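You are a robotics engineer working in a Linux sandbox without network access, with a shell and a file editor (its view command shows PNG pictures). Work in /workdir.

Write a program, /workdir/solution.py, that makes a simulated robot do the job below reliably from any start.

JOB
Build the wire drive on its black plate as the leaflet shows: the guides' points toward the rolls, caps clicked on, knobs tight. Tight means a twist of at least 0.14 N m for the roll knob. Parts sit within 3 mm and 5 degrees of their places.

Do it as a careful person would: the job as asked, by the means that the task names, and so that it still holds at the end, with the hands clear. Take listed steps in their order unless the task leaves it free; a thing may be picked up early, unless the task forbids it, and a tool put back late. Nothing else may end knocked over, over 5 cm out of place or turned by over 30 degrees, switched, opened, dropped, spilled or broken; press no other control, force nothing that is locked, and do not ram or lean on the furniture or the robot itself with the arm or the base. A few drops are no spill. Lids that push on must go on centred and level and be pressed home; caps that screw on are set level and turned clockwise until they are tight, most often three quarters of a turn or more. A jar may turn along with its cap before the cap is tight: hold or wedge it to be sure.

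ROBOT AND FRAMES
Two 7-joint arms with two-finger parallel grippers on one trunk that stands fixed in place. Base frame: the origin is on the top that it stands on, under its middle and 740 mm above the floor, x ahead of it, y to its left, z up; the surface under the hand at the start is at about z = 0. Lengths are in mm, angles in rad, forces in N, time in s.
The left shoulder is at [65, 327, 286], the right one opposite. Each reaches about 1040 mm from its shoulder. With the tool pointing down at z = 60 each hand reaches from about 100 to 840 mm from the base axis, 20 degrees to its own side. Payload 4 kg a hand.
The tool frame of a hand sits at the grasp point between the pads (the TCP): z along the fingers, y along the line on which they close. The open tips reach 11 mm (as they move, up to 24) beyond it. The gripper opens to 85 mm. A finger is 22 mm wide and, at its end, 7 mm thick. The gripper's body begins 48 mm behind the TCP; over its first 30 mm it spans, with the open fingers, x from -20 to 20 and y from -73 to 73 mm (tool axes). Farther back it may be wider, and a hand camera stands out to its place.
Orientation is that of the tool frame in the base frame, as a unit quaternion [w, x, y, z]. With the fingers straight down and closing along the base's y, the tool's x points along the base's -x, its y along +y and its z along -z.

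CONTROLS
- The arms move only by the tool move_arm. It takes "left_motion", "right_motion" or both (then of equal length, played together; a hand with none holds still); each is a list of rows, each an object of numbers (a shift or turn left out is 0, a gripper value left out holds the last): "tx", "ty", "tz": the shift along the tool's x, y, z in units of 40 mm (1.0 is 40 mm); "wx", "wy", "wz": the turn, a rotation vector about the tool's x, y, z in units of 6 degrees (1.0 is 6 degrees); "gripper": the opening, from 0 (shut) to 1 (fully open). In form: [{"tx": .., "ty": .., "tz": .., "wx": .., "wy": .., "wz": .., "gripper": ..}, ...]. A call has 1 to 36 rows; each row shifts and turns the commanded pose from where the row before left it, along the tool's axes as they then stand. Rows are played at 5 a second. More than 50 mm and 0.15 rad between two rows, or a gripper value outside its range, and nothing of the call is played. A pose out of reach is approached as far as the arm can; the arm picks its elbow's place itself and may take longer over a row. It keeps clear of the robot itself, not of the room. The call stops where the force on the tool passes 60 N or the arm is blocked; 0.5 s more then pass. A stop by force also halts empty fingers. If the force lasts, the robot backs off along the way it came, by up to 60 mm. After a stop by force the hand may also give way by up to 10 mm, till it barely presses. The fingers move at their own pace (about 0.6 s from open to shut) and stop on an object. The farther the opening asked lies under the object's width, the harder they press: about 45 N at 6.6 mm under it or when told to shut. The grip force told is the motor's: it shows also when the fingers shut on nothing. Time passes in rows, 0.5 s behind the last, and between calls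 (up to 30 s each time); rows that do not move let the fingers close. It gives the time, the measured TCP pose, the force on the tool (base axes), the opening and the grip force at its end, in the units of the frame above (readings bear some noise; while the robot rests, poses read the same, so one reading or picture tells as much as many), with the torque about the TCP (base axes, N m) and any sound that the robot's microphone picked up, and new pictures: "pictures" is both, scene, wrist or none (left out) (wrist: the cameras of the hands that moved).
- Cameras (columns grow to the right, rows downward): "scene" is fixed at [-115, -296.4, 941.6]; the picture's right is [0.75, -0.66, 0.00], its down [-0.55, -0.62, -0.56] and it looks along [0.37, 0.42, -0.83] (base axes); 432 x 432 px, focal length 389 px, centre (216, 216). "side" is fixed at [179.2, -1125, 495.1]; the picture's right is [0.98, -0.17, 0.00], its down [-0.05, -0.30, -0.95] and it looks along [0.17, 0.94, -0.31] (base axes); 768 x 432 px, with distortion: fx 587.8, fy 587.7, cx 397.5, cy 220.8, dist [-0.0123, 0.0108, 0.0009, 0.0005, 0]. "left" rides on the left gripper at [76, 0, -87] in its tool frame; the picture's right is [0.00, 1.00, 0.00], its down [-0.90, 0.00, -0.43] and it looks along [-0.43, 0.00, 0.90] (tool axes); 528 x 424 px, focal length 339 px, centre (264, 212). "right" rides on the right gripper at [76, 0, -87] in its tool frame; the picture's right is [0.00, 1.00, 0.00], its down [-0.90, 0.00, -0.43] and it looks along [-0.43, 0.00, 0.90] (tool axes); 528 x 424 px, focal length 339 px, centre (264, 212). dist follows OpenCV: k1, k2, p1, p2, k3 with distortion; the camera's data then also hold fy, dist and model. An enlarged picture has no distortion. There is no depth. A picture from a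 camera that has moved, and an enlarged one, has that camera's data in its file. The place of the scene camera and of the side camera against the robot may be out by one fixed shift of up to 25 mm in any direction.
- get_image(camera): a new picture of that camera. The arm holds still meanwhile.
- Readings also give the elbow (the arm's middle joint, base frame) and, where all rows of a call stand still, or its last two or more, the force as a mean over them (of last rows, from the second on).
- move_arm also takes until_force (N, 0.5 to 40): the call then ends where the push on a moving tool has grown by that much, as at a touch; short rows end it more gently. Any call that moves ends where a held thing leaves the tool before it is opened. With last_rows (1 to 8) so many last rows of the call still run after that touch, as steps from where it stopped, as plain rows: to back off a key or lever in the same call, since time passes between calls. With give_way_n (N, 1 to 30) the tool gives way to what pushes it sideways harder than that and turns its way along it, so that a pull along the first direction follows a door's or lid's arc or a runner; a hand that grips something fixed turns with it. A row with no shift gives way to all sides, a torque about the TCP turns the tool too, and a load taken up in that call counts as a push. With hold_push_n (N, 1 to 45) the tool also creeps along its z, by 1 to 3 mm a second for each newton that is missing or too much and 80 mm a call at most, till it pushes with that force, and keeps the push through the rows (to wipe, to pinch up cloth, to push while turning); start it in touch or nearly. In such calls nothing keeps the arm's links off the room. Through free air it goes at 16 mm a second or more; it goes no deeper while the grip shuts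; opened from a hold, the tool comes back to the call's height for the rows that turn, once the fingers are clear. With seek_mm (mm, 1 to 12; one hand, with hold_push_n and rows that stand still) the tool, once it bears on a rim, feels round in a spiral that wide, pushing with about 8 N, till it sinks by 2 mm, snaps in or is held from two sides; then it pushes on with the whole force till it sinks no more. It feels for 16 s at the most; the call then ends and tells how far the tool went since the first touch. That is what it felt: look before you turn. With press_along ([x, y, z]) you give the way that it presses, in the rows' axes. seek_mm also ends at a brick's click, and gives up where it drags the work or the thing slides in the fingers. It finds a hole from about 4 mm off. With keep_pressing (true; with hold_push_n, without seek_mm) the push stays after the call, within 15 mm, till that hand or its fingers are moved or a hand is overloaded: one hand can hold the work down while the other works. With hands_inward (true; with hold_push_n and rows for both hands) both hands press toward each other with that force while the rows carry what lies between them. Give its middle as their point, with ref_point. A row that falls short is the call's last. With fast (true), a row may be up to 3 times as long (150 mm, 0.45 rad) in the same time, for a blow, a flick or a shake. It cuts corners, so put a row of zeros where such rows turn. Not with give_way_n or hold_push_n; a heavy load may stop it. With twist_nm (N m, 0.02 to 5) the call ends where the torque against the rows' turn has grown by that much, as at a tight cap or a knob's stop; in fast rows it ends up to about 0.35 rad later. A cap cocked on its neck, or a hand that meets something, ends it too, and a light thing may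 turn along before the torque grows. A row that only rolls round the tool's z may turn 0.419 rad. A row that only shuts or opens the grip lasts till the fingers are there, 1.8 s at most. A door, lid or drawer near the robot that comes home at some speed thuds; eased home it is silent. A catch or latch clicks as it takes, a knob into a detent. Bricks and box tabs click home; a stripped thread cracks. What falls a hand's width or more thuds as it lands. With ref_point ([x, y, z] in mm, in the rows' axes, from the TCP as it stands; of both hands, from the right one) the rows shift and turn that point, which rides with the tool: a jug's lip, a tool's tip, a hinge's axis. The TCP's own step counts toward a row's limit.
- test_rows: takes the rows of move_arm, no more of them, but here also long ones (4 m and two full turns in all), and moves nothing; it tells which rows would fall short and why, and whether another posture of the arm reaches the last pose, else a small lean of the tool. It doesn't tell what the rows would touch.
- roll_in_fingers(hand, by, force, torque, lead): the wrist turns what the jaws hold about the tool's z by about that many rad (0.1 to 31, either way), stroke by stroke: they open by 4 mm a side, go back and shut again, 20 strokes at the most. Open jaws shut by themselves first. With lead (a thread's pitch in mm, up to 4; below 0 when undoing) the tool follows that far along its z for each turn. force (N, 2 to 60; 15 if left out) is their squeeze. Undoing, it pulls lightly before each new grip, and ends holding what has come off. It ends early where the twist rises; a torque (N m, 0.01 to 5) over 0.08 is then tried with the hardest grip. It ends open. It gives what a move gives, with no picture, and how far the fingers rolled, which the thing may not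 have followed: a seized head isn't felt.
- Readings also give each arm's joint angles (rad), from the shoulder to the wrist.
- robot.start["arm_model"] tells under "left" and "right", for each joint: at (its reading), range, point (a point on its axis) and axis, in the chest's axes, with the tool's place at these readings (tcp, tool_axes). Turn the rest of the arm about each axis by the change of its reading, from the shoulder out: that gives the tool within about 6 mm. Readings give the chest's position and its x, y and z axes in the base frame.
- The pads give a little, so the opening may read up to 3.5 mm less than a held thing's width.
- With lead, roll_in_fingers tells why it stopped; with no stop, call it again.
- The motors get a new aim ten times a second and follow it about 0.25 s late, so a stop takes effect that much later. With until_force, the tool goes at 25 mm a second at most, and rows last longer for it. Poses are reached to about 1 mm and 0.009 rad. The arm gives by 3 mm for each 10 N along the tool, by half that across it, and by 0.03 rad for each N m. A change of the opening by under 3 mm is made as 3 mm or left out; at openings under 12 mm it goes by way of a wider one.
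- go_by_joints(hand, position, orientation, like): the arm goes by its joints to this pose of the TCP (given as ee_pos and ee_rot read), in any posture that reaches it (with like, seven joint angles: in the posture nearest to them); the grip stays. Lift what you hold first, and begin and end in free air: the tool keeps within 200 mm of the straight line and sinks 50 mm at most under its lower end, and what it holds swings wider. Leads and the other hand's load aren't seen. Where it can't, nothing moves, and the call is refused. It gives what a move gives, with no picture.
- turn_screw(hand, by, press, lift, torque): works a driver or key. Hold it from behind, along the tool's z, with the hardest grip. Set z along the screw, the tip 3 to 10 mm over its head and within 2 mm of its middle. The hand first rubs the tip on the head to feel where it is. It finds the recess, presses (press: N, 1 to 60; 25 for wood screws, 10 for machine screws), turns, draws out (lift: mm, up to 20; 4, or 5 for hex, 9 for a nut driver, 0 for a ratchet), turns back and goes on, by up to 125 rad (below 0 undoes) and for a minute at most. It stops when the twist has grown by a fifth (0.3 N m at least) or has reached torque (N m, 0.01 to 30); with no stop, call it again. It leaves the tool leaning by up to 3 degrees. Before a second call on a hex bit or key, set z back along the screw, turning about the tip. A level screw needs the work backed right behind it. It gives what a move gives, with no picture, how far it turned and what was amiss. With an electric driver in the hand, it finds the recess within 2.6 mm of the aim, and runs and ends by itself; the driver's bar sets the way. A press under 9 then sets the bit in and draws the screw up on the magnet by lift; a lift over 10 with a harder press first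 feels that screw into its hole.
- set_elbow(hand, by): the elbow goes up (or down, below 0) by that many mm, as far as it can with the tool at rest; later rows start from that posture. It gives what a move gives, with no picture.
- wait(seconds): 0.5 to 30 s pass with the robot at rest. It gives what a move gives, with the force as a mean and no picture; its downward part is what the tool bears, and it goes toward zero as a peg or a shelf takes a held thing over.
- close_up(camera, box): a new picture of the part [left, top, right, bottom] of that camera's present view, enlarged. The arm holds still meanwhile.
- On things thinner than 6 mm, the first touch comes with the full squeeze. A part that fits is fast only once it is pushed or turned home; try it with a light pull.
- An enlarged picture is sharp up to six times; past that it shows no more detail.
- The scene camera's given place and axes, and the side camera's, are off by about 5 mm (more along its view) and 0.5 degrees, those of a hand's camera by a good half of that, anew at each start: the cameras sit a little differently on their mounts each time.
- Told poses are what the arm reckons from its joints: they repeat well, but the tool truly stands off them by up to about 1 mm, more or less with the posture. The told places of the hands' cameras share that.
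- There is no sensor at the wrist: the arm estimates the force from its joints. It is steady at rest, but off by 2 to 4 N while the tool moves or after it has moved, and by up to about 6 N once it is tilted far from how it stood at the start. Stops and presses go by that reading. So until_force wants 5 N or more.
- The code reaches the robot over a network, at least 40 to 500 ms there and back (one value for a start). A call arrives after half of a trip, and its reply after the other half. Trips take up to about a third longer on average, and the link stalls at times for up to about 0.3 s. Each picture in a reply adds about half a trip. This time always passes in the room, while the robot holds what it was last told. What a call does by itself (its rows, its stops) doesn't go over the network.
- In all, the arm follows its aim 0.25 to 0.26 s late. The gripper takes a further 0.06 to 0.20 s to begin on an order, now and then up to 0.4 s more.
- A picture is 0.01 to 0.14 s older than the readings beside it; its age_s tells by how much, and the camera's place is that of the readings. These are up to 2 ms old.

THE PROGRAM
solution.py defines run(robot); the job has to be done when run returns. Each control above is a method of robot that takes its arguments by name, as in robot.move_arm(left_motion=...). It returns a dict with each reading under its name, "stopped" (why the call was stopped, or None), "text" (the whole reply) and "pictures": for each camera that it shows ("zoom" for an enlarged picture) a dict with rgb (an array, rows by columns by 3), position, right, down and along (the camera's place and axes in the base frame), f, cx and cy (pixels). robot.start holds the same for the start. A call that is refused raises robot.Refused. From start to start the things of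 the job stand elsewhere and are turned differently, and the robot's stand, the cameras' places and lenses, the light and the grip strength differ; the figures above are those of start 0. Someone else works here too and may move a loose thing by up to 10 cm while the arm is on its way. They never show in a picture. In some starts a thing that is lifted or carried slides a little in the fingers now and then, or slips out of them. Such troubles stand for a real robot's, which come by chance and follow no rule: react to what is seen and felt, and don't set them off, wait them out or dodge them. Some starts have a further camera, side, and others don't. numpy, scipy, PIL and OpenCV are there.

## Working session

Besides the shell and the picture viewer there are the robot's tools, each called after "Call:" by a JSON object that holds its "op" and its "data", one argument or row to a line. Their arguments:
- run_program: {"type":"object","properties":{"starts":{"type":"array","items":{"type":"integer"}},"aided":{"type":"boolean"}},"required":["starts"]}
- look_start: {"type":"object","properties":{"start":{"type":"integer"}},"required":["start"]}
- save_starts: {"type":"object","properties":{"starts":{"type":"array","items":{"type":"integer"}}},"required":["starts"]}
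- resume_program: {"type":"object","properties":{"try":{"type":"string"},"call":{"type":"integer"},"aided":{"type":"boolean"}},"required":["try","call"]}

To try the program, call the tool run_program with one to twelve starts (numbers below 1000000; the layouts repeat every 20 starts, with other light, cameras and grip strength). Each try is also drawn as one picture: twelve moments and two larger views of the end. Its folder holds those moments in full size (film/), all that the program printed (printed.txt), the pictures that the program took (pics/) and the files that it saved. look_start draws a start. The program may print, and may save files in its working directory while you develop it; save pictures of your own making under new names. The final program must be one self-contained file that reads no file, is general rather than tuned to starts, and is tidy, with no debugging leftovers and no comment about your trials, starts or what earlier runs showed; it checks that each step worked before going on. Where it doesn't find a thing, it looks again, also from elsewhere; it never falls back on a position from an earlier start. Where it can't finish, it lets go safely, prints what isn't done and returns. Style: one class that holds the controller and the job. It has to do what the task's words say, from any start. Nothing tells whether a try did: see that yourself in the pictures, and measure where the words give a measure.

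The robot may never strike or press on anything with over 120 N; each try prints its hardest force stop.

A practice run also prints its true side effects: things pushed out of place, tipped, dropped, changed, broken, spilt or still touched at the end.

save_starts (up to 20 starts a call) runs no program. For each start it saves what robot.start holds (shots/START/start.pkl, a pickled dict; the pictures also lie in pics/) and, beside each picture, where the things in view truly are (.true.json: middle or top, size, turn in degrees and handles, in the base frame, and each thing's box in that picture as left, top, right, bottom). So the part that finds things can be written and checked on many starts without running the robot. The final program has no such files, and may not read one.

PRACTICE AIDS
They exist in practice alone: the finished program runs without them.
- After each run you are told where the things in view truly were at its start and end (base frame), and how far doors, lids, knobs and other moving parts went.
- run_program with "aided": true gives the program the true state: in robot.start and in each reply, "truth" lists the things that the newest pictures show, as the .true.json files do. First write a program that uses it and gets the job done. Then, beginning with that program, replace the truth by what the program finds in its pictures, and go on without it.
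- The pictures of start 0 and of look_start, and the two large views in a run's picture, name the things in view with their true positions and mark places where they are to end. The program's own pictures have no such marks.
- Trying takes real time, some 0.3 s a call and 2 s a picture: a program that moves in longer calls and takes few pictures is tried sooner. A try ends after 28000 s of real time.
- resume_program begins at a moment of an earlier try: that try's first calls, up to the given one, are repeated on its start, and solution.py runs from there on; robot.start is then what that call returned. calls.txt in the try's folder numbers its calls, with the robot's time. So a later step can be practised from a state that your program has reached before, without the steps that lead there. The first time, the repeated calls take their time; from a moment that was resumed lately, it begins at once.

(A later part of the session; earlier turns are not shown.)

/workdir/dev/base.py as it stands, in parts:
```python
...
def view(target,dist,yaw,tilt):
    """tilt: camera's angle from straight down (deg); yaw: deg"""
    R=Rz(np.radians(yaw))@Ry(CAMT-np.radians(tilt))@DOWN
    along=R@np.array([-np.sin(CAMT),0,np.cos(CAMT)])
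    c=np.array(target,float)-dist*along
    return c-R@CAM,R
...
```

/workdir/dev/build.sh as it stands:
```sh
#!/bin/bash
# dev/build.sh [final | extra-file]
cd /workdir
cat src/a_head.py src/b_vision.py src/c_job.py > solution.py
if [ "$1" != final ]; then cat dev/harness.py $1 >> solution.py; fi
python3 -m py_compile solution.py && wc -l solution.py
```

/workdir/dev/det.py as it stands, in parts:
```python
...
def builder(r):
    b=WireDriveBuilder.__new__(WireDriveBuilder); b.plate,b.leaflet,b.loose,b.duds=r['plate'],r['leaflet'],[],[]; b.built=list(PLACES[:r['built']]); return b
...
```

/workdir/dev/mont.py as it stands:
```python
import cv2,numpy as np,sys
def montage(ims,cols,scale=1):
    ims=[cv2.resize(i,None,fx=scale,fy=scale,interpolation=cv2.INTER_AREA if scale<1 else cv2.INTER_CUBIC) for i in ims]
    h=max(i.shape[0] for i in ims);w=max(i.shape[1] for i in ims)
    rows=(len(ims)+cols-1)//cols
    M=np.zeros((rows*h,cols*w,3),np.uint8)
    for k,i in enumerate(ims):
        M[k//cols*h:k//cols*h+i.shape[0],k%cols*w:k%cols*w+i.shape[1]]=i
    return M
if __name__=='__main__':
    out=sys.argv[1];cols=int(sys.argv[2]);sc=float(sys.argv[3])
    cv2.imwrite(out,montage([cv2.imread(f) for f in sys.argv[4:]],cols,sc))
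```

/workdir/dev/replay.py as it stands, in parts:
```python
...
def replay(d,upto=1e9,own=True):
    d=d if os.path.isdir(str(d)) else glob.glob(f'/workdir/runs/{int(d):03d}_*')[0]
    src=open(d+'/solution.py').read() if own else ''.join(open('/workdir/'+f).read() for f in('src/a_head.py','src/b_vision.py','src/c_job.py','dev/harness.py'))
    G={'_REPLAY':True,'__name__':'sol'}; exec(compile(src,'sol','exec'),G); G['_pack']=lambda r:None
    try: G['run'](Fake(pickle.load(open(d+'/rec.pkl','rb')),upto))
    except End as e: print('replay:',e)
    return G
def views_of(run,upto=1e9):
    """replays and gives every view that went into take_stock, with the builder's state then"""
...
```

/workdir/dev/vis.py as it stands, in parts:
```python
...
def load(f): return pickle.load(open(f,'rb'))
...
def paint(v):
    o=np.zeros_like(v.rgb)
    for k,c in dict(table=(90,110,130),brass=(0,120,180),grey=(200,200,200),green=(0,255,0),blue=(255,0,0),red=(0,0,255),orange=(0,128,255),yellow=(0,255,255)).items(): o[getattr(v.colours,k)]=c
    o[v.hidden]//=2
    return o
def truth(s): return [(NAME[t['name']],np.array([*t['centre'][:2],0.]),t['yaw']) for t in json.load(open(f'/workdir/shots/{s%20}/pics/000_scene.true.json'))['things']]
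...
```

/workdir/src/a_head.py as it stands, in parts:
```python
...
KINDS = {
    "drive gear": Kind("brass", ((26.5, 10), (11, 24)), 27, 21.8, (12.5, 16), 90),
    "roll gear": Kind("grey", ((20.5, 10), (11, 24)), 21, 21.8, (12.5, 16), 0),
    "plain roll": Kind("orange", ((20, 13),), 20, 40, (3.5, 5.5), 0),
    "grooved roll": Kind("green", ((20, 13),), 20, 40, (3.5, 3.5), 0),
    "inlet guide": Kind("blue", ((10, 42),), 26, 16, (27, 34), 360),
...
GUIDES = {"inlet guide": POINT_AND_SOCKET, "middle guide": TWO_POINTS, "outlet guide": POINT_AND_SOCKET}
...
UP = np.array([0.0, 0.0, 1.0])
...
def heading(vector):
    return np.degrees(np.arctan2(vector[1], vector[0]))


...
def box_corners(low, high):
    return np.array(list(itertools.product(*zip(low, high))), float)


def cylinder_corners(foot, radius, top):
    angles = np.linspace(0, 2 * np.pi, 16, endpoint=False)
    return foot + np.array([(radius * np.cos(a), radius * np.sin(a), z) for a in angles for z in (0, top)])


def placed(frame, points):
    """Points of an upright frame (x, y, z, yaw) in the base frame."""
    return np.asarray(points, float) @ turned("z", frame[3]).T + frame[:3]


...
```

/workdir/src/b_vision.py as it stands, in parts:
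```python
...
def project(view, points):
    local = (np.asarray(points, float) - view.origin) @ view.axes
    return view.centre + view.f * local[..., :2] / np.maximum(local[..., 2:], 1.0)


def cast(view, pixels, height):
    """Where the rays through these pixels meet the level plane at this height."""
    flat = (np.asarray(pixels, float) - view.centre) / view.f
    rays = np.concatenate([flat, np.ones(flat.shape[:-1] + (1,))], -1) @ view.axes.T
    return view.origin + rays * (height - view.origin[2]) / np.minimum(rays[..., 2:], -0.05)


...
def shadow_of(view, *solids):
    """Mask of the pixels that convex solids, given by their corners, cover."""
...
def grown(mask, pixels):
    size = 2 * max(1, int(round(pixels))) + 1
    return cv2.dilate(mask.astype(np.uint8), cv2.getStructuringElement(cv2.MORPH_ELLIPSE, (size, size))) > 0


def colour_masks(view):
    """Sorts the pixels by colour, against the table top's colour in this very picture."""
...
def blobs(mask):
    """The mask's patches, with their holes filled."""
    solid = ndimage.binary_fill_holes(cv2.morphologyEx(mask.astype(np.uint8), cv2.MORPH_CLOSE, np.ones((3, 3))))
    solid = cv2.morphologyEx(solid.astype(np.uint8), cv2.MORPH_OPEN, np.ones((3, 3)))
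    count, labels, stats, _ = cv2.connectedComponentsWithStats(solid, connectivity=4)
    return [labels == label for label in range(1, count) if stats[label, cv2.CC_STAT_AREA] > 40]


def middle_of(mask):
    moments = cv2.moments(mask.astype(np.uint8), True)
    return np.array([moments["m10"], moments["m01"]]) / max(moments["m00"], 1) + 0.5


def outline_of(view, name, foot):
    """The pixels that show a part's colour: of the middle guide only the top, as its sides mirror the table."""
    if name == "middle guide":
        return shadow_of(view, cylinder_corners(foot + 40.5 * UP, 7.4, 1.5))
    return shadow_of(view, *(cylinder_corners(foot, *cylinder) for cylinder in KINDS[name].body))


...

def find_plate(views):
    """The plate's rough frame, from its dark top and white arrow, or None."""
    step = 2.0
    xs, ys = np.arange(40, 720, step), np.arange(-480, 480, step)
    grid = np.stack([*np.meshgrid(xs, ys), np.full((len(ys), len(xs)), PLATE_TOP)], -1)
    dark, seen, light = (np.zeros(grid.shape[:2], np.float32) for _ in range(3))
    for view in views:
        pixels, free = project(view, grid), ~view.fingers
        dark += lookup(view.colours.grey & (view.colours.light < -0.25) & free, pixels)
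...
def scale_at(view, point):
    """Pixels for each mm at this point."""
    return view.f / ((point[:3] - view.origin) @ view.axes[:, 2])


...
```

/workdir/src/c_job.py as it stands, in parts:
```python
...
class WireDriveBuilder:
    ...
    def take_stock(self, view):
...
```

```bash
cd /workdir; for s in 0 1 2 3; do echo "== $s"; grep -E "SABOTAGE|INSTALL|PICK|PUT_DOWN|= H\(|!!|stopped" runs/020_start$s/log.txt | awk '/SABOTAGE/{f=1} f' | grep -v "until_force" | cut -c1-170 | head -34; done
```

```text
== 0
  61  119.0 SABOTAGE inlet guide drop 26.47 [240. 240.   0.]
  78  156.9 SABOTAGE middle guide A -36 [520. 380.   0.]
  97  205.4 SABOTAGE outlet guide A 36 [240. 140.   0.]
 132  275.0 INSTALL inlet guide
 132  275.0   PICK inlet guide G(26.4,<inlet guide [244.3 245.5]>,right,P(244.3,245.5,50.9,y-90.0,l0.0),16,26)
 142  303.8     = H(inlet guide,[28.45  0.   31.64],l-77.6,t630.0,w17.9)
 142  303.8   PUT_DOWN
 147  316.7       = H(inlet guide,[30.65 -0.25 32.19],l-77.1,t630.0,w17.9)
 152  325.3   PICK inlet guide G(28.5,<inlet guide [220. 240.]>,right,P(220.0,240.0,50.9,y15.0,l0.0),16,26)
 164  361.0     = H(inlet guide,[-18.89  -0.    46.28],l43.9,t90.0,w17.9)
 164  361.0   PUT_DOWN
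 167  366.7       = H(inlet guide,[-18.49  -0.08  46.27],l43.9,t90.0,w17.9)
 172  375.6   PICK inlet guide G(29.4,<inlet guide [360. 260.]>,left,P(360.0,260.0,50.9,y240.0,l0.0),16,26)
 180  387.5     = H(inlet guide,[-0.58 -0.   51.3 ],l0.3,t90.0,w17.9)
 183  390.5         = H(inlet guide,[-0.66 -0.08 51.29],l0.3,t90.0,w17.9)
 191  405.1 INSTALL middle guide
 230  482.0   PICK middle guide G(25.1,<middle guide [509.  371.2]>,left,P(509.0,371.2,51.0,y225.0,l0.0),12,22)
 235  490.8     !! the middle guide isn't where it was seen
 350  760.2   PICK middle guide G(25.0,<middle guide [509.5 371.7]>,left,P(509.5,371.7,51.0,y225.0,l0.0),12,22)
 355  768.9     !! the middle guide isn't where it was seen
 470 1038.1   PICK middle guide G(25.7,<middle guide [509.1 371.2]>,left,P(509.1,371.2,51.0,y225.0,l0.0),12,22)
 475 1046.9     !! the middle guide isn't where it was seen
 590 1312.8   PICK middle guide G(24.4,<middle guide [509.3 371.5]>,left,P(509.3,371.5,51.0,y225.0,l0.0),12,22)
 595 1321.6     !! the middle guide isn't where it was seen
 710 1589.1   PICK middle guide G(25.6,<middle guide [509.6 372.5]>,left,P(509.6,372.5,51.0,y225.0,l0.0),12,22)
 715 1598.0     !! the middle guide isn't where it was seen
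 830 1871.0   PICK middle guide G(25.9,<middle guide [509.6 372.3]>,left,P(509.6,372.3,51.0,y225.0,l0.0),12,22)
 835 1879.8     !! the middle guide isn't where it was seen
 950 2147.9   PICK middle guide G(25.7,<middle guide [509.9 372.1]>,left,P(509.9,372.1,51.0,y225.0,l0.0),12,22)
 955 2156.8     !! the middle guide isn't where it was seen
1070 2424.1   PICK middle guide G(25.4,<middle guide [509.1 371.1]>,left,P(509.1,371.1,51.0,y225.0,l0.0),12,22)
1075 2432.9     !! the middle guide isn't where it was seen
1190 2700.9   PICK middle guide G(25.3,<middle guide [509.9 371.8]>,left,P(509.9,371.8,51.0,y225.0,l0.0),12,22)
1195 2709.6     !! the middle guide isn't where it was seen
== 1
  61  117.5 SABOTAGE inlet guide drop -39.49 [220. 240.   0.]
  78  153.5 SABOTAGE middle guide B 36 [380. 400.   0.]
  96  190.0 SABOTAGE outlet guide drop 41.24 [280. 180.   0.]
 128  245.8 INSTALL inlet guide
 128  245.8   PICK inlet guide G(27.8,<inlet guide [260.7 264. ]>,right,P(260.7,264.0,50.9,y-90.0,l0.0),16,26)
 142  289.2     = H(inlet guide,[-19.19   0.    46.2 ],l44.0,t-90.0,w17.9)
 142  289.2   PUT_DOWN
 146  295.6       = H(inlet guide,[-19.51  -0.05  46.15],l44.0,t-90.0,w17.9)
 152  305.8   PICK inlet guide G(29.4,<inlet guide [360. 260.]>,left,P(360.0,260.0,50.9,y240.0,l0.0),16,26)
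 160  317.7     = H(inlet guide,[ 0.07 -0.   51.8 ],l0.0,t-90.0,w17.9)
 163  325.5         = H(inlet guide,[-0.17  0.14 51.78],l-0.1,t-90.0,w17.9)
 171  340.2 INSTALL middle guide
 286  608.7 INSTALL outlet guide
 286  608.7   PICK outlet guide G(27.3,<outlet guide [197.2 130.6]>,right,P(197.2,130.6,50.9,y-225.0,l0.0),16,26)
 297  649.6     = H(outlet guide,[21.95 -0.   42.45],l-51.8,t450.0,w17.9)
 297  649.6   PUT_DOWN
 301  659.8       = H(outlet guide,[21.58  0.23 42.48],l-51.8,t450.0,w17.9)
 306  669.0   PICK outlet guide G(29.0,<outlet guide [180. 140.]>,right,P(180.0,140.0,50.9,y0.0,l0.0),16,26)
 315  683.2     = H(outlet guide,[ 0.22  0.   51.5 ],l0.0,t90.0,w17.9)
 318  686.8         = H(outlet guide,[ 0.23  0.43 55.05],l-0.3,t90.0,w17.9)
== 2
  63  117.4 SABOTAGE inlet guide A 36 [520. 320.   0.]
  81  147.1 SABOTAGE middle guide drop 39.56 [440. 100.   0.]
  95  165.0 SABOTAGE outlet guide B 36 [200.  20.   0.]
 129  218.8 INSTALL inlet guide
 183  324.8   PICK inlet guide G(28.0,<inlet guide [496.8 304.9]>,left,P(496.8,304.9,50.9,y225.0,l0.0),16,26)
 197  364.1     = H(inlet guide,[18.57 -0.   45.8 ],l-44.1,t450.0,w18.1)
 197  364.1   PUT_DOWN
 200  370.1       = H(inlet guide,[18.38  0.11 45.73],l-44.1,t450.0,w18.1)
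 205  377.7   PICK inlet guide G(28.8,<inlet guide [420. 120.]>,right,P(420.0,120.0,50.9,y-240.0,l0.0),16,26)
 213  388.0     = H(inlet guide,[ 0.55  0.   51.2 ],l0.1,t450.0,w18.1)
 216  390.6         = H(inlet guide,[-0.37  0.2  51.13],l0.1,t450.0,w18.1)
 224  403.7 INSTALL middle guide
 339  648.3 INSTALL outlet guide
 339  648.3   PICK outlet guide G(28.0,<outlet guide [221.8  33.8]>,right,P(221.8,33.8,50.9,y-30.0,l0.0),16,26)
 353  686.7     = H(outlet guide,[23.18 -0.   41.49],l-44.7,t0.0,w15.9)
 353  686.7   PUT_DOWN
 356  689.4       = H(outlet guide,[23.37  0.07 41.49],l-44.8,t0.0,w15.9)
 361  697.1   PICK outlet guide G(29.3,<outlet guide [200.  20.]>,left,P(200.0,20.0,50.9,y60.0,l0.0),16,26)
 369  707.3     = H(outlet guide,[ 0.02 -0.   50.6 ],l0.3,t0.0,w15.9)
 372  710.5         = H(outlet guide,[ 0.2   0.12 50.57],l0.3,t0.0,w15.9)
== 3
  61  108.5 SABOTAGE inlet guide drop 44.44 [160. 240.   0.]
  78  139.3 SABOTAGE middle guide drop -29.71 [480. 480.   0.]
  92  160.1 SABOTAGE outlet guide drop 33.64 [520. 360.   0.]
 123  204.3 INSTALL inlet guide
 123  204.3   PICK inlet guide G(26.6,<inlet guide [234.3 100.3]>,right,P(234.3,100.3,50.9,y-180.0,l0.0),16,26)
 128  216.7     !! the inlet guide isn't where it was seen
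 192  364.9   PICK inlet guide G(26.7,<inlet guide [229.6 115.3]>,right,P(229.6,115.3,50.9,y-195.0,l0.0),16,26)
 198  378.0     !! the right hand has no room round the inlet guide
 316  647.7 INSTALL middle guide
 430  897.4 INSTALL outlet guide
 430  897.4   PICK outlet guide G(27.4,<outlet guide [518.8 361. ]>,left,P(518.8,361.0,50.9,y60.0,l0.0),16,26)
 441  920.0     = H(outlet guide,[ 0.8 -0.  50.8],l-0.3,t270.0,w18.0)
 444  925.0         = H(outlet guide,[ 1.13 -0.18 50.81],l-0.3,t270.0,w18.0)
```

```bash
cd /workdir; for s in 0 1 2 3; do grep -A28 "SABOTAGE middle" runs/020_start$s/log.txt | grep get_image | head -1; done; sed -n '/INSTALL inlet/,/no room/p' runs/020_start3/log.txt | grep -E "INSPECT|get_image|close_up|fit_edges|= (True|False)" | grep -A14 INSPECT | cut -c1-150 | head -50
```

```text
  86  172.7   > get_image
  85  164.9   > get_image
  86  153.4   > get_image
  83  146.8   > get_image
 126  216.7     INSPECT <inlet guide [234.3 100.3]>
 127  216.7       > get_image
 128  216.7       > close_up
 128  216.7       fit_edges inlet guide [226.99 105.02   0.    17.62   0.     0.  ] d [-0.14 -0.12  0.   -0.38  0.    0.  ] share 0.28
 128  216.7       fit_edges inlet guide [233.71 105.64  -0.01 108.36   0.     0.  ] d [-0.02 -0.1  -0.01  0.36  0.    0.  ] share 0.61
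 128  216.7       fit_edges inlet guide [233.74 105.63   0.01 108.4    0.     0.  ] d [ 0.01 -0.11  0.01  0.4   0.    0.  ] share 0.57
 128  216.7       fit_edges inlet guide [231.96  91.23  -0.01  17.41   0.     0.  ] d [ 0.02 -0.11 -0.01 -0.59  0.    0.  ] share 0.40
 128  216.7       fit_edges inlet guide [235.38 104.37  -0.01 270.1    0.     0.  ] d [-0.15 -0.17 -0.01  0.1   0.    0.  ] share 0.46
 128  216.7       fit_edges inlet guide [233.24 105.51  -0.03 257.48   0.     0.  ] d [ 0.11 -0.23 -0.03 -0.52  0.    0.  ] share 0.32
 128  216.7       fit_edges inlet guide [233.55 106.79   0.   234.3    0.     0.  ] d [-0.19  0.45  0.    0.3   0.    0.  ] share 0.41
 128  216.7       fit_edges inlet guide [240.93 103.12  -0.02 105.63   0.     0.  ] d [ 0.6   0.38 -0.02  3.63  0.    0.  ] share 0.33
 128  216.7       fit_edges inlet guide [231.19 103.75   0.02 108.94   0.     0.  ] d [-0.14 -0.19  0.02  0.94  0.    0.  ] share 0.34
 128  216.7       = False
 131  228.8       > get_image
 135  240.5     > get_image
--
 196  378.0     INSPECT <inlet guide [229.6 115.3]>
 197  378.0       > get_image
 198  378.0       > close_up
 198  378.0       fit_edges inlet guide [232.52 109.87   0.02 109.57   0.     0.  ] d [-0.04 -0.08  0.02  1.57  0.    0.  ] share 0.29
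 198  378.0       fit_edges inlet guide [233.46 105.49  -0.07 108.46   0.     0.  ] d [ 0.3  -0.85 -0.07  0.46  0.    0.  ] share 0.67
 198  378.0       fit_edges inlet guide [233.45 105.47  -0.06 108.32   0.     0.  ] d [ 0.29 -0.87 -0.06  0.32  0.    0.  ] share 0.64
 198  378.0       fit_edges inlet guide [238.88 120.11  -0.01 274.83   0.     0.  ] d [ 0.31 -0.04 -0.01 -1.17  0.    0.  ] share 0.33
 198  378.0       fit_edges inlet guide [221.66 111.82  -0.   198.12   0.     0.  ] d [-0.1   0.08 -0.    0.12  0.    0.  ] share 0.39
 198  378.0       fit_edges inlet guide [234.5  107.17  -0.01 288.27   0.     0.  ] d [ 0.14  0.22 -0.01  0.27  0.    0.  ] share 0.33
 198  378.0       fit_edges inlet guide [233.02 106.41   0.   233.66   0.     0.  ] d [-0.14  0.07  0.   -0.34  0.    0.  ] share 0.43
 198  378.0       fit_edges inlet guide [223.71 111.08  -0.01  18.17   0.     0.  ] d [ 0.14 -0.07 -0.01  0.17  0.    0.  ] share 0.41
 198  378.0       fit_edges inlet guide [236.11 106.3   -0.01 114.39   0.     0.  ] d [-0.06 -0.05 -0.01  0.39  0.    0.  ] share 0.35
 198  378.0       = True
```

```bash
cd /workdir; cat > dev/show2.py <<'E'
"""show2.py run:n run:n ..."""
import sys,pickle,cv2,numpy as np; sys.path.insert(0,'/workdir/dev')
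from mont import montage
ims=[];C={}
for a in sys.argv[1:]:
    r,n=a.split(':')
    if r not in C: C[r]=[x for x in pickle.load(open(f'/workdir/runs/{r}/rec.pkl','rb')) if not isinstance(x[2],str)]
    ims+=[cv2.imdecode(p['rgb'],1)[...,::-1].copy() for p in C[r][int(n)][2]['pictures'].values()]
cv2.imwrite('/workdir/dev/m1.png',montage(ims,min(3,len(ims)),1))
E
python3 dev/show2.py 020_start0:86 020_start1:85 020_start2:86 020_start3:83 020_start0:234 020_start0:235 020_start3:127 020_start3:128 020_start3:198
```

```text
(no output)
```

View /workdir/dev/m1.png

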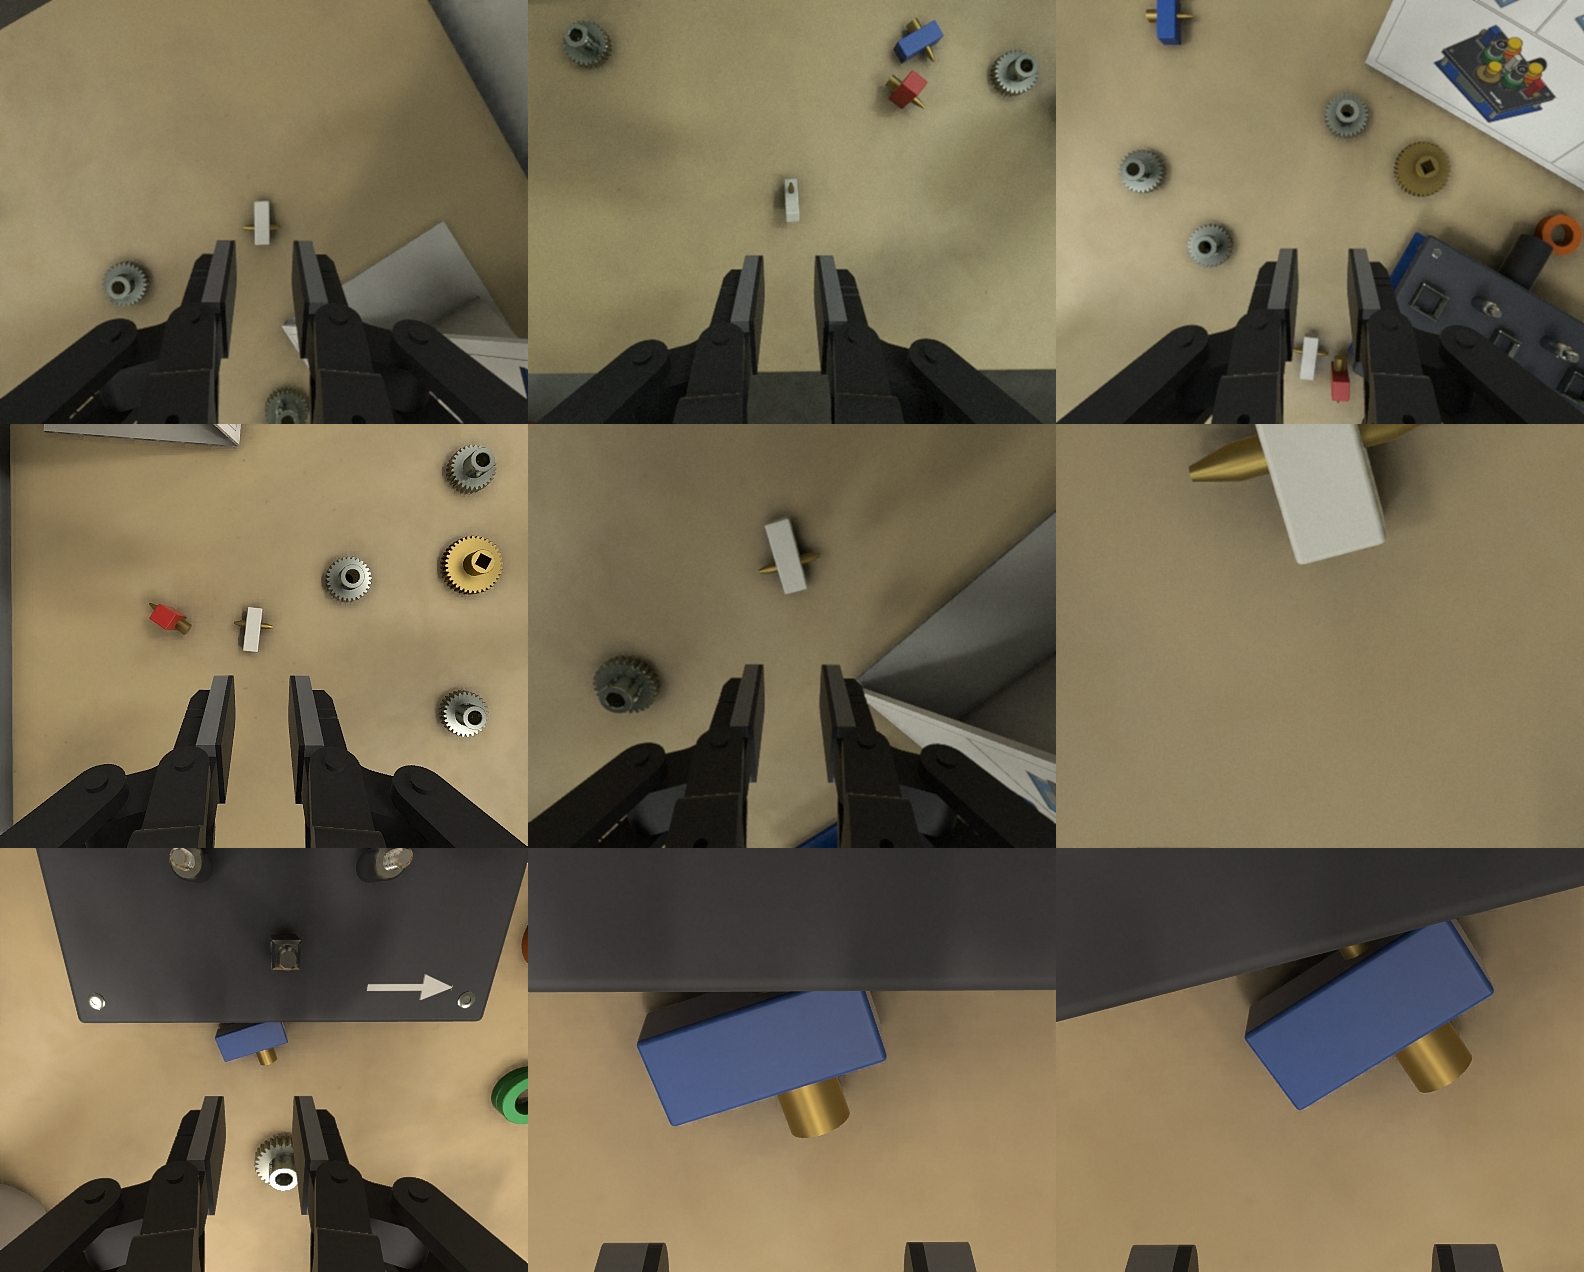

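```bash
cd /workdir; cat dev/det.py; python3 - <<'E'
def sub(path, old, new):
    s=open(path).read(); assert s.count(old)==1, old
    open(path,'w').write(s.replace(old,new))
A,B,C='src/a_head.py','src/b_vision.py','src/c_job.py'
s=open(B).read()
i,j=s.index("def outline_of"),s.index("def find_plate")
s=s[:i]+'''def long_way(view, blob):
    """The heading in which a patch is drawn out on the table."""
    points = cast(view, np.argwhere(blob)[:, ::-1], 10)[:, :2]
    return heading(np.linalg.eigh(np.cov(points.T))[1][:, 1])


def outline_of(view, name, spot, lying=None):
    """The pixels that show a part's colour, as it stands or, of a guide, as it lies along this heading."""
    if lying is not None:
        half = KINDS[name].width / 2
        return shadow_of(view, placed(np.r_[spot, lying], box_corners((-21, -half, 2), (21, half, 2 * half))))
    if name == "middle guide":  # only its top is white: its sides mirror the table
        return shadow_of(view, cylinder_corners(spot + 40.5 * UP, 7.4, 1.5))
    return shadow_of(view, *(cylinder_corners(spot, *cylinder) for cylinder in KINDS[name].body))


def match_part(view, blob, name, lying=None):
    """Where a part of this kind would be to give this patch, and how well it would (0 to 1)."""
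    colours, middle = view.colours, middle_of(blob)
    spot = cast(view, middle, 0.4 * KINDS[name].body[-1][1]) * [1, 1, 0]
    scale = scale_at(view, spot)
    if view.origin[2] < 0.75 * np.linalg.norm((spot - view.origin)[:2]) or not 90 < blob.sum() / scale ** 2 < 4500:
        return spot, 0.0
    for _ in range(3):
        outline = outline_of(view, name, spot, lying)
        seen = outline & ~view.hidden
        if not seen.any():
            return spot, 0.0
        spot = spot + cast(view, middle, 0) - cast(view, middle_of(seen), 0)
    rim = grown(outline, 9 * scale) & ~grown(outline, 3 * scale) & ~view.hidden
    whole_border = grown(blob, 1) & grown(~blob, 1)
    border = whole_border & ~grown(view.hidden, 2)
    light, brass = np.median(colours.light[blob]), colours.brass & (name in GUIDES)
    points = brass[shadow_of(view, cylinder_corners(spot + 14 * UP, 20, 6))].sum() / scale ** 2
    telling = {"knob": light < -0.6, "roll gear": light > -1.3, "middle guide": 12 < points < 220}.get(name, True)
    if not (telling and rim.any() and border.any()) or np.percentile(colours.slope[border], 35) < 0.03:
        return spot, 0.0
    overlap = (blob & seen).sum() / (blob | seen).sum() * (1.0 if lying is None else 0.8)
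    around = (colours.table | brass)[rim].mean()
    return spot, overlap * min(1.0, around / 0.7) * (border.sum() / whole_border.sum()) ** 0.5


def loose_parts(view):
    """The parts on the table in a view: (kind, spot, score) for each."""
    found, best = [], []
    for colour in sorted({kind.colour for kind in KINDS.values()}):
        names = [name for name in KINDS if KINDS[name].colour == colour]
        for blob, name in itertools.product(blobs(getattr(view.colours, colour) & ~view.hidden), names):
            found.append((name, *match_part(view, blob, name)))
            if name in GUIDES:
                found.append((name, *match_part(view, blob, name, long_way(view, blob))))
    for name, spot, score in sorted(found, key=lambda candidate: -candidate[2]):
        if score > 0.5 and all(np.linalg.norm(spot - other[1]) > 28 for other in best):
            best.append((name, spot, score))
    return best


'''+s[j:]
open(B,'w').write(s)
E
cat > dev/t2.py <<'E'
import sys; sys.path.insert(0,'/workdir/dev')
from replay import *
for s,up in ((0,236),(1,230),(2,270),(3,200)):
    out,G=views_of(f'/workdir/runs/020_start{s}',up)
    pickle.dump(out,open(f'/workdir/data/views_020_{s}.pkl','wb')); print(len(out))
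E
python3 dev/t2.py
```

```text
exec(open('dev/vis.py').read()); exec(open('src/c_job.py').read())
ims=[];SC={}
def check(tag,v,T,b=None,skip=lambda n:False):
    if b is not None: b.loose=[]; b.take_stock(v)
    else: v.hidden=grown(v.fingers,14)
    D=loose_parts(v); out=[]; im=paint(v)
    for n,f,sc in D:
        if not (-30 < f[0] < 730 and abs(f[1]) < 630): continue
        d,k=min((np.linalg.norm(f-x[1]),x[0]) for x in T)
        if (d>14 or k!=n) and not (n=='cap' and d>30): out.append(f'FP {n} {f[:2].round()} {sc:.2f} d{d:.0f} {k}'); cv2.circle(im,tuple(project(v,f).astype(int)),22,(0,0,255),1)
        else: SC.setdefault(n,[]).append(sc)
    for n,f,_ in T:
        u=project(v,f+[0,0,10])
        if skip(n): continue
        o=outline_of(v,n,f)
        if (u>22).all() and (u<[506,402]).all() and (o&v.hidden).sum()<.1*o.sum() and v.origin[2]>.9*np.linalg.norm((f-v.origin)[:2]) and not any(np.linalg.norm(f-x[1])<15 for x in D): out.append(f'miss {n} {u.round()}'); cv2.circle(im,tuple(u.astype(int)),22,(255,255,0),1)
    if out: print(tag,out); ims.extend([v.rgb[...,::-1],im])
def builder(r):
    b=WireDriveBuilder.__new__(WireDriveBuilder); b.plate,b.leaflet,b.loose,b.duds=r['plate'],r['leaflet'],[],[]; b.built=list(PLACES[:r['built']]); return b
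def report():
    for n,x in SC.items(): print(n,len(x),np.percentile(x,[5,25,50]))
    if ims: cv2.imwrite('dev/m1.png',montage(ims[:24],4,.75))
48
51
64
50
```

```bash
cd /workdir; cat > dev/t2.py <<'E'
exec(open('dev/det.py').read())
TR={0:(528,394),1:(378,416),2:(283,21),3:(493,447)}; N0={0:85,1:84,2:85,3:82}
for s in range(4):
    f=np.array([*TR[s],0.])
    for r in load(f'data/views_020_{s}.pkl'):
        if r['n']<N0[s]: continue
        v=SimpleNamespace(**r['view']); v.colours=colour_masks(v); b=builder(r); b.take_stock(v)
        u=project(v,f+[0,0,8]); o=outline_of(v,'middle guide',f,0)
        if (u>22).all() and (u<[506,402]).all() and (o&v.hidden).sum()<.3*o.sum() and v.origin[2]>.8*np.linalg.norm((f-v.origin)[:2]):
            D=[(n,(x-f)[:2].round(),round(sc,2)) for n,x,sc in loose_parts(v) if np.linalg.norm(x-f)<40]
            print(s,r['n'],round(np.linalg.norm(f-v.origin)),D)
            if not D or D[0][0]!='middle guide':
                x,y=np.clip(u,50,[478,374]).astype(int); im=paint(v); im[v.colours.white]=255
                ims+= [cv2.resize(a[y-50:y+50,x-50:x+50],(300,300),interpolation=cv2.INTER_NEAREST) for a in (np.ascontiguousarray(v.rgb[...,::-1]),im)]
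if ims: cv2.imwrite('dev/m1.png',montage(ims[:24],6,.8))
E
python3 dev/t2.py
```

```text
0 86 340 [('middle guide', array([-1., -1.]), np.float64(0.72))]
0 110 515 [('middle guide', array([ 0., -1.]), np.float64(0.66))]
0 113 461 [('middle guide', array([ 0., -0.]), np.float64(0.7))]
0 166 331 [('middle guide', array([1., 1.]), np.float64(0.59))]
0 195 516 [('middle guide', array([ 1., -2.]), np.float64(0.64))]
0 198 460 [('middle guide', array([ 0., -0.]), np.float64(0.69))]
0 224 478 [('middle guide', array([ 1., -0.]), np.float64(0.72))]
0 227 500 [('middle guide', array([-1.,  0.]), np.float64(0.65))]
0 234 213 [('middle guide', array([ 0., -0.]), np.float64(0.72))]
1 85 341 [('middle guide', array([-1.,  2.]), np.float64(0.68))]
1 106 468 []
1 109 485 []
1 145 281 []
1 175 467 []
1 178 485 []
1 201 522 [('middle guide', array([ 6., -0.]), np.float64(0.58))]
1 204 473 []
1 207 542 []
1 210 509 []
2 86 376 [('roll gear', array([-1., -3.]), np.float64(0.77)), ('outlet guide', array([ -4., -37.]), np.float64(0.55))]
2 89 226 [('middle guide', array([-1.,  1.]), np.float64(0.67)), ('outlet guide', array([ -1., -34.]), np.float64(0.65))]
2 113 480 [('middle guide', array([-2.,  1.]), np.float64(0.71))]
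2 116 478 [('middle guide', array([ 1., -1.]), np.float64(0.69))]
2 126 480 [('middle guide', array([-2.,  1.]), np.float64(0.69))]
2 129 489 [('middle guide', array([-2.,  2.]), np.float64(0.69))]
2 138 480 [('middle guide', array([-2.,  1.]), np.float64(0.71))]
2 141 489 [('middle guide', array([-2.,  2.]), np.float64(0.7))]
2 151 480 [('middle guide', array([-1.,  1.]), np.float64(0.71))]
2 154 478 [('middle guide', array([ 1., -1.]), np.float64(0.68))]
2 167 518 [('middle guide', array([-1.,  1.]), np.float64(0.61))]
2 183 503 [('middle guide', array([-0., -1.]), np.float64(0.63))]
2 234 480 [('middle guide', array([-2.,  1.]), np.float64(0.7))]
2 237 489 [('middle guide', array([-2.,  1.]), np.float64(0.69))]
2 247 481 [('middle guide', array([-1.,  1.]), np.float64(0.71))]
2 250 478 [('middle guide', array([ 1., -0.]), np.float64(0.7))]
2 263 519 [('middle guide', array([-1.,  1.]), np.float64(0.63))]
3 83 334 [('middle guide', array([-0.,  0.]), np.float64(0.74))]
3 86 231 [('roll gear', array([-1., -1.]), np.float64(0.59))]
3 101 491 [('middle guide', array([ 1., -1.]), np.float64(0.62))]
3 104 460 [('middle guide', array([-0., -0.]), np.float64(0.72))]
3 148 491 [('middle guide', array([ 2., -1.]), np.float64(0.63))]
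3 151 459 [('middle guide', array([-0., -0.]), np.float64(0.69))]
3 180 457 [('middle guide', array([-0., -0.]), np.float64(0.7))]
3 183 521 []
3 192 490 [('middle guide', array([ 2., -1.]), np.float64(0.6))]
```

View /workdir/dev/m1.png

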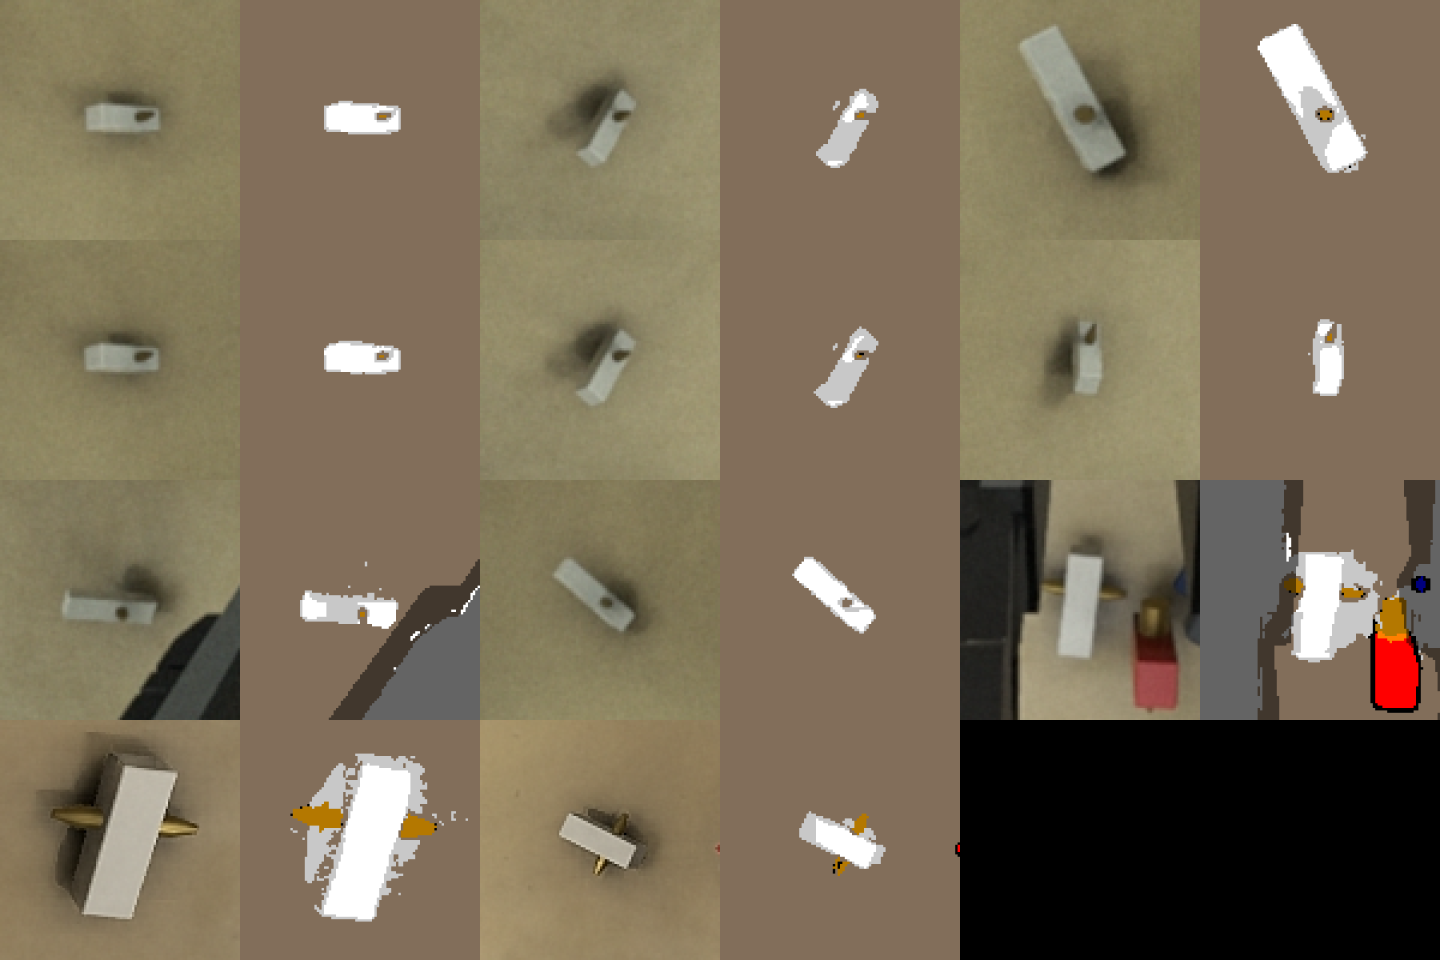

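```bash
cd /workdir; sed -i 's/"middle guide": 12 < points < 220/"middle guide": 5 < points < 220/' src/b_vision.py; python3 dev/t2.py | grep -E "^1 |\[\]"; cat > dev/t3.py <<'E'
exec(open('dev/det.py').read())
old={}; exec(''.join(open('/workdir/dev/src_before_020/'+f).read() for f in('a_head.py','b_vision.py')),old)
from collections import Counter
cnt=Counter()
for fn in sorted(glob.glob('data/views_015_*'))[int(sys.argv[1])::2]:
    for r in load(fn):
        v=SimpleNamespace(**r['view']); v.colours=colour_masks(v); b=builder(r); b.take_stock(v)
        new=loose_parts(v); was=old['loose_parts'](v); cnt['views']+=1
        for n,f,sc in new:
            same=[x for x in was if x[0]==n and np.linalg.norm(x[1]-f)<1]
            cnt['det']+=1
            if not same and -70<f[0]<760 and abs(f[1])<720:
                T=truth(int(fn.split('_')[-1][:-4])); d,k=min((np.linalg.norm(f-x[1]),x[0]) for x in T)
                print(fn[-7:],r['n'],n,f[:2].round(),round(sc,2),'dist',round(np.linalg.norm(f-v.origin)),'true',k,round(d),'was',[(x[0],round(np.linalg.norm(x[1]-f)),round(float(x[2]),2)) for x in was if np.linalg.norm(x[1]-f)<30])
print(cnt)
E
(python3 dev/t3.py 0 > /tmp/a0 & python3 dev/t3.py 1 > /tmp/a1; wait); cat /tmp/a0 /tmp/a1
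```

```text
1 85 341 [('middle guide', array([-1.,  2.]), np.float64(0.68))]
1 106 468 [('middle guide', array([2., 0.]), np.float64(0.68))]
1 109 485 []
1 145 281 [('middle guide', array([-3., -3.]), np.float64(0.58))]
1 175 467 []
1 178 485 []
1 201 522 [('middle guide', array([ 6., -0.]), np.float64(0.58))]
1 204 473 []
1 207 542 [('middle guide', array([2., 6.]), np.float64(0.54))]
1 210 509 []
3 183 521 []
_10.pkl 54 inlet guide [274. 302.] 0.57 dist 271 true inlet guide 22 was [('inlet guide', 16, 0.53)]
5_6.pkl 33 middle guide [313. 206.] 0.5 dist 384 true middle guide 20 was []
Counter({'det': 1197, 'views': 415})
_11.pkl 36 inlet guide [194. 266.] 0.56 dist 502 true inlet guide 28 was []
_15.pkl 65 inlet guide [390. 195.] 0.55 dist 354 true inlet guide 25 was [('inlet guide', 14, 0.55)]
_15.pkl 95 inlet guide [388. 191.] 0.56 dist 319 true inlet guide 20 was [('inlet guide', 15, 0.55)]
_15.pkl 103 inlet guide [388. 191.] 0.57 dist 319 true inlet guide 20 was [('inlet guide', 15, 0.54)]
5_5.pkl 51 outlet guide [430. 270.] 0.54 dist 421 true outlet guide 20 was [('outlet guide', 14, 0.53)]
5_5.pkl 115 inlet guide [170.  28.] 0.6 dist 339 true inlet guide 20 was [('inlet guide', 18, 0.57)]
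5_5.pkl 123 inlet guide [163.  31.] 0.52 dist 343 true inlet guide 27 was []
5_9.pkl 36 inlet guide [199. 126.] 0.5 dist 415 true inlet guide 20 was []
Counter({'det': 1092, 'views': 373})
```

```bash
cd /workdir; dev/build.sh dev/x_topple.py
```

```text
1502 solution.py
```

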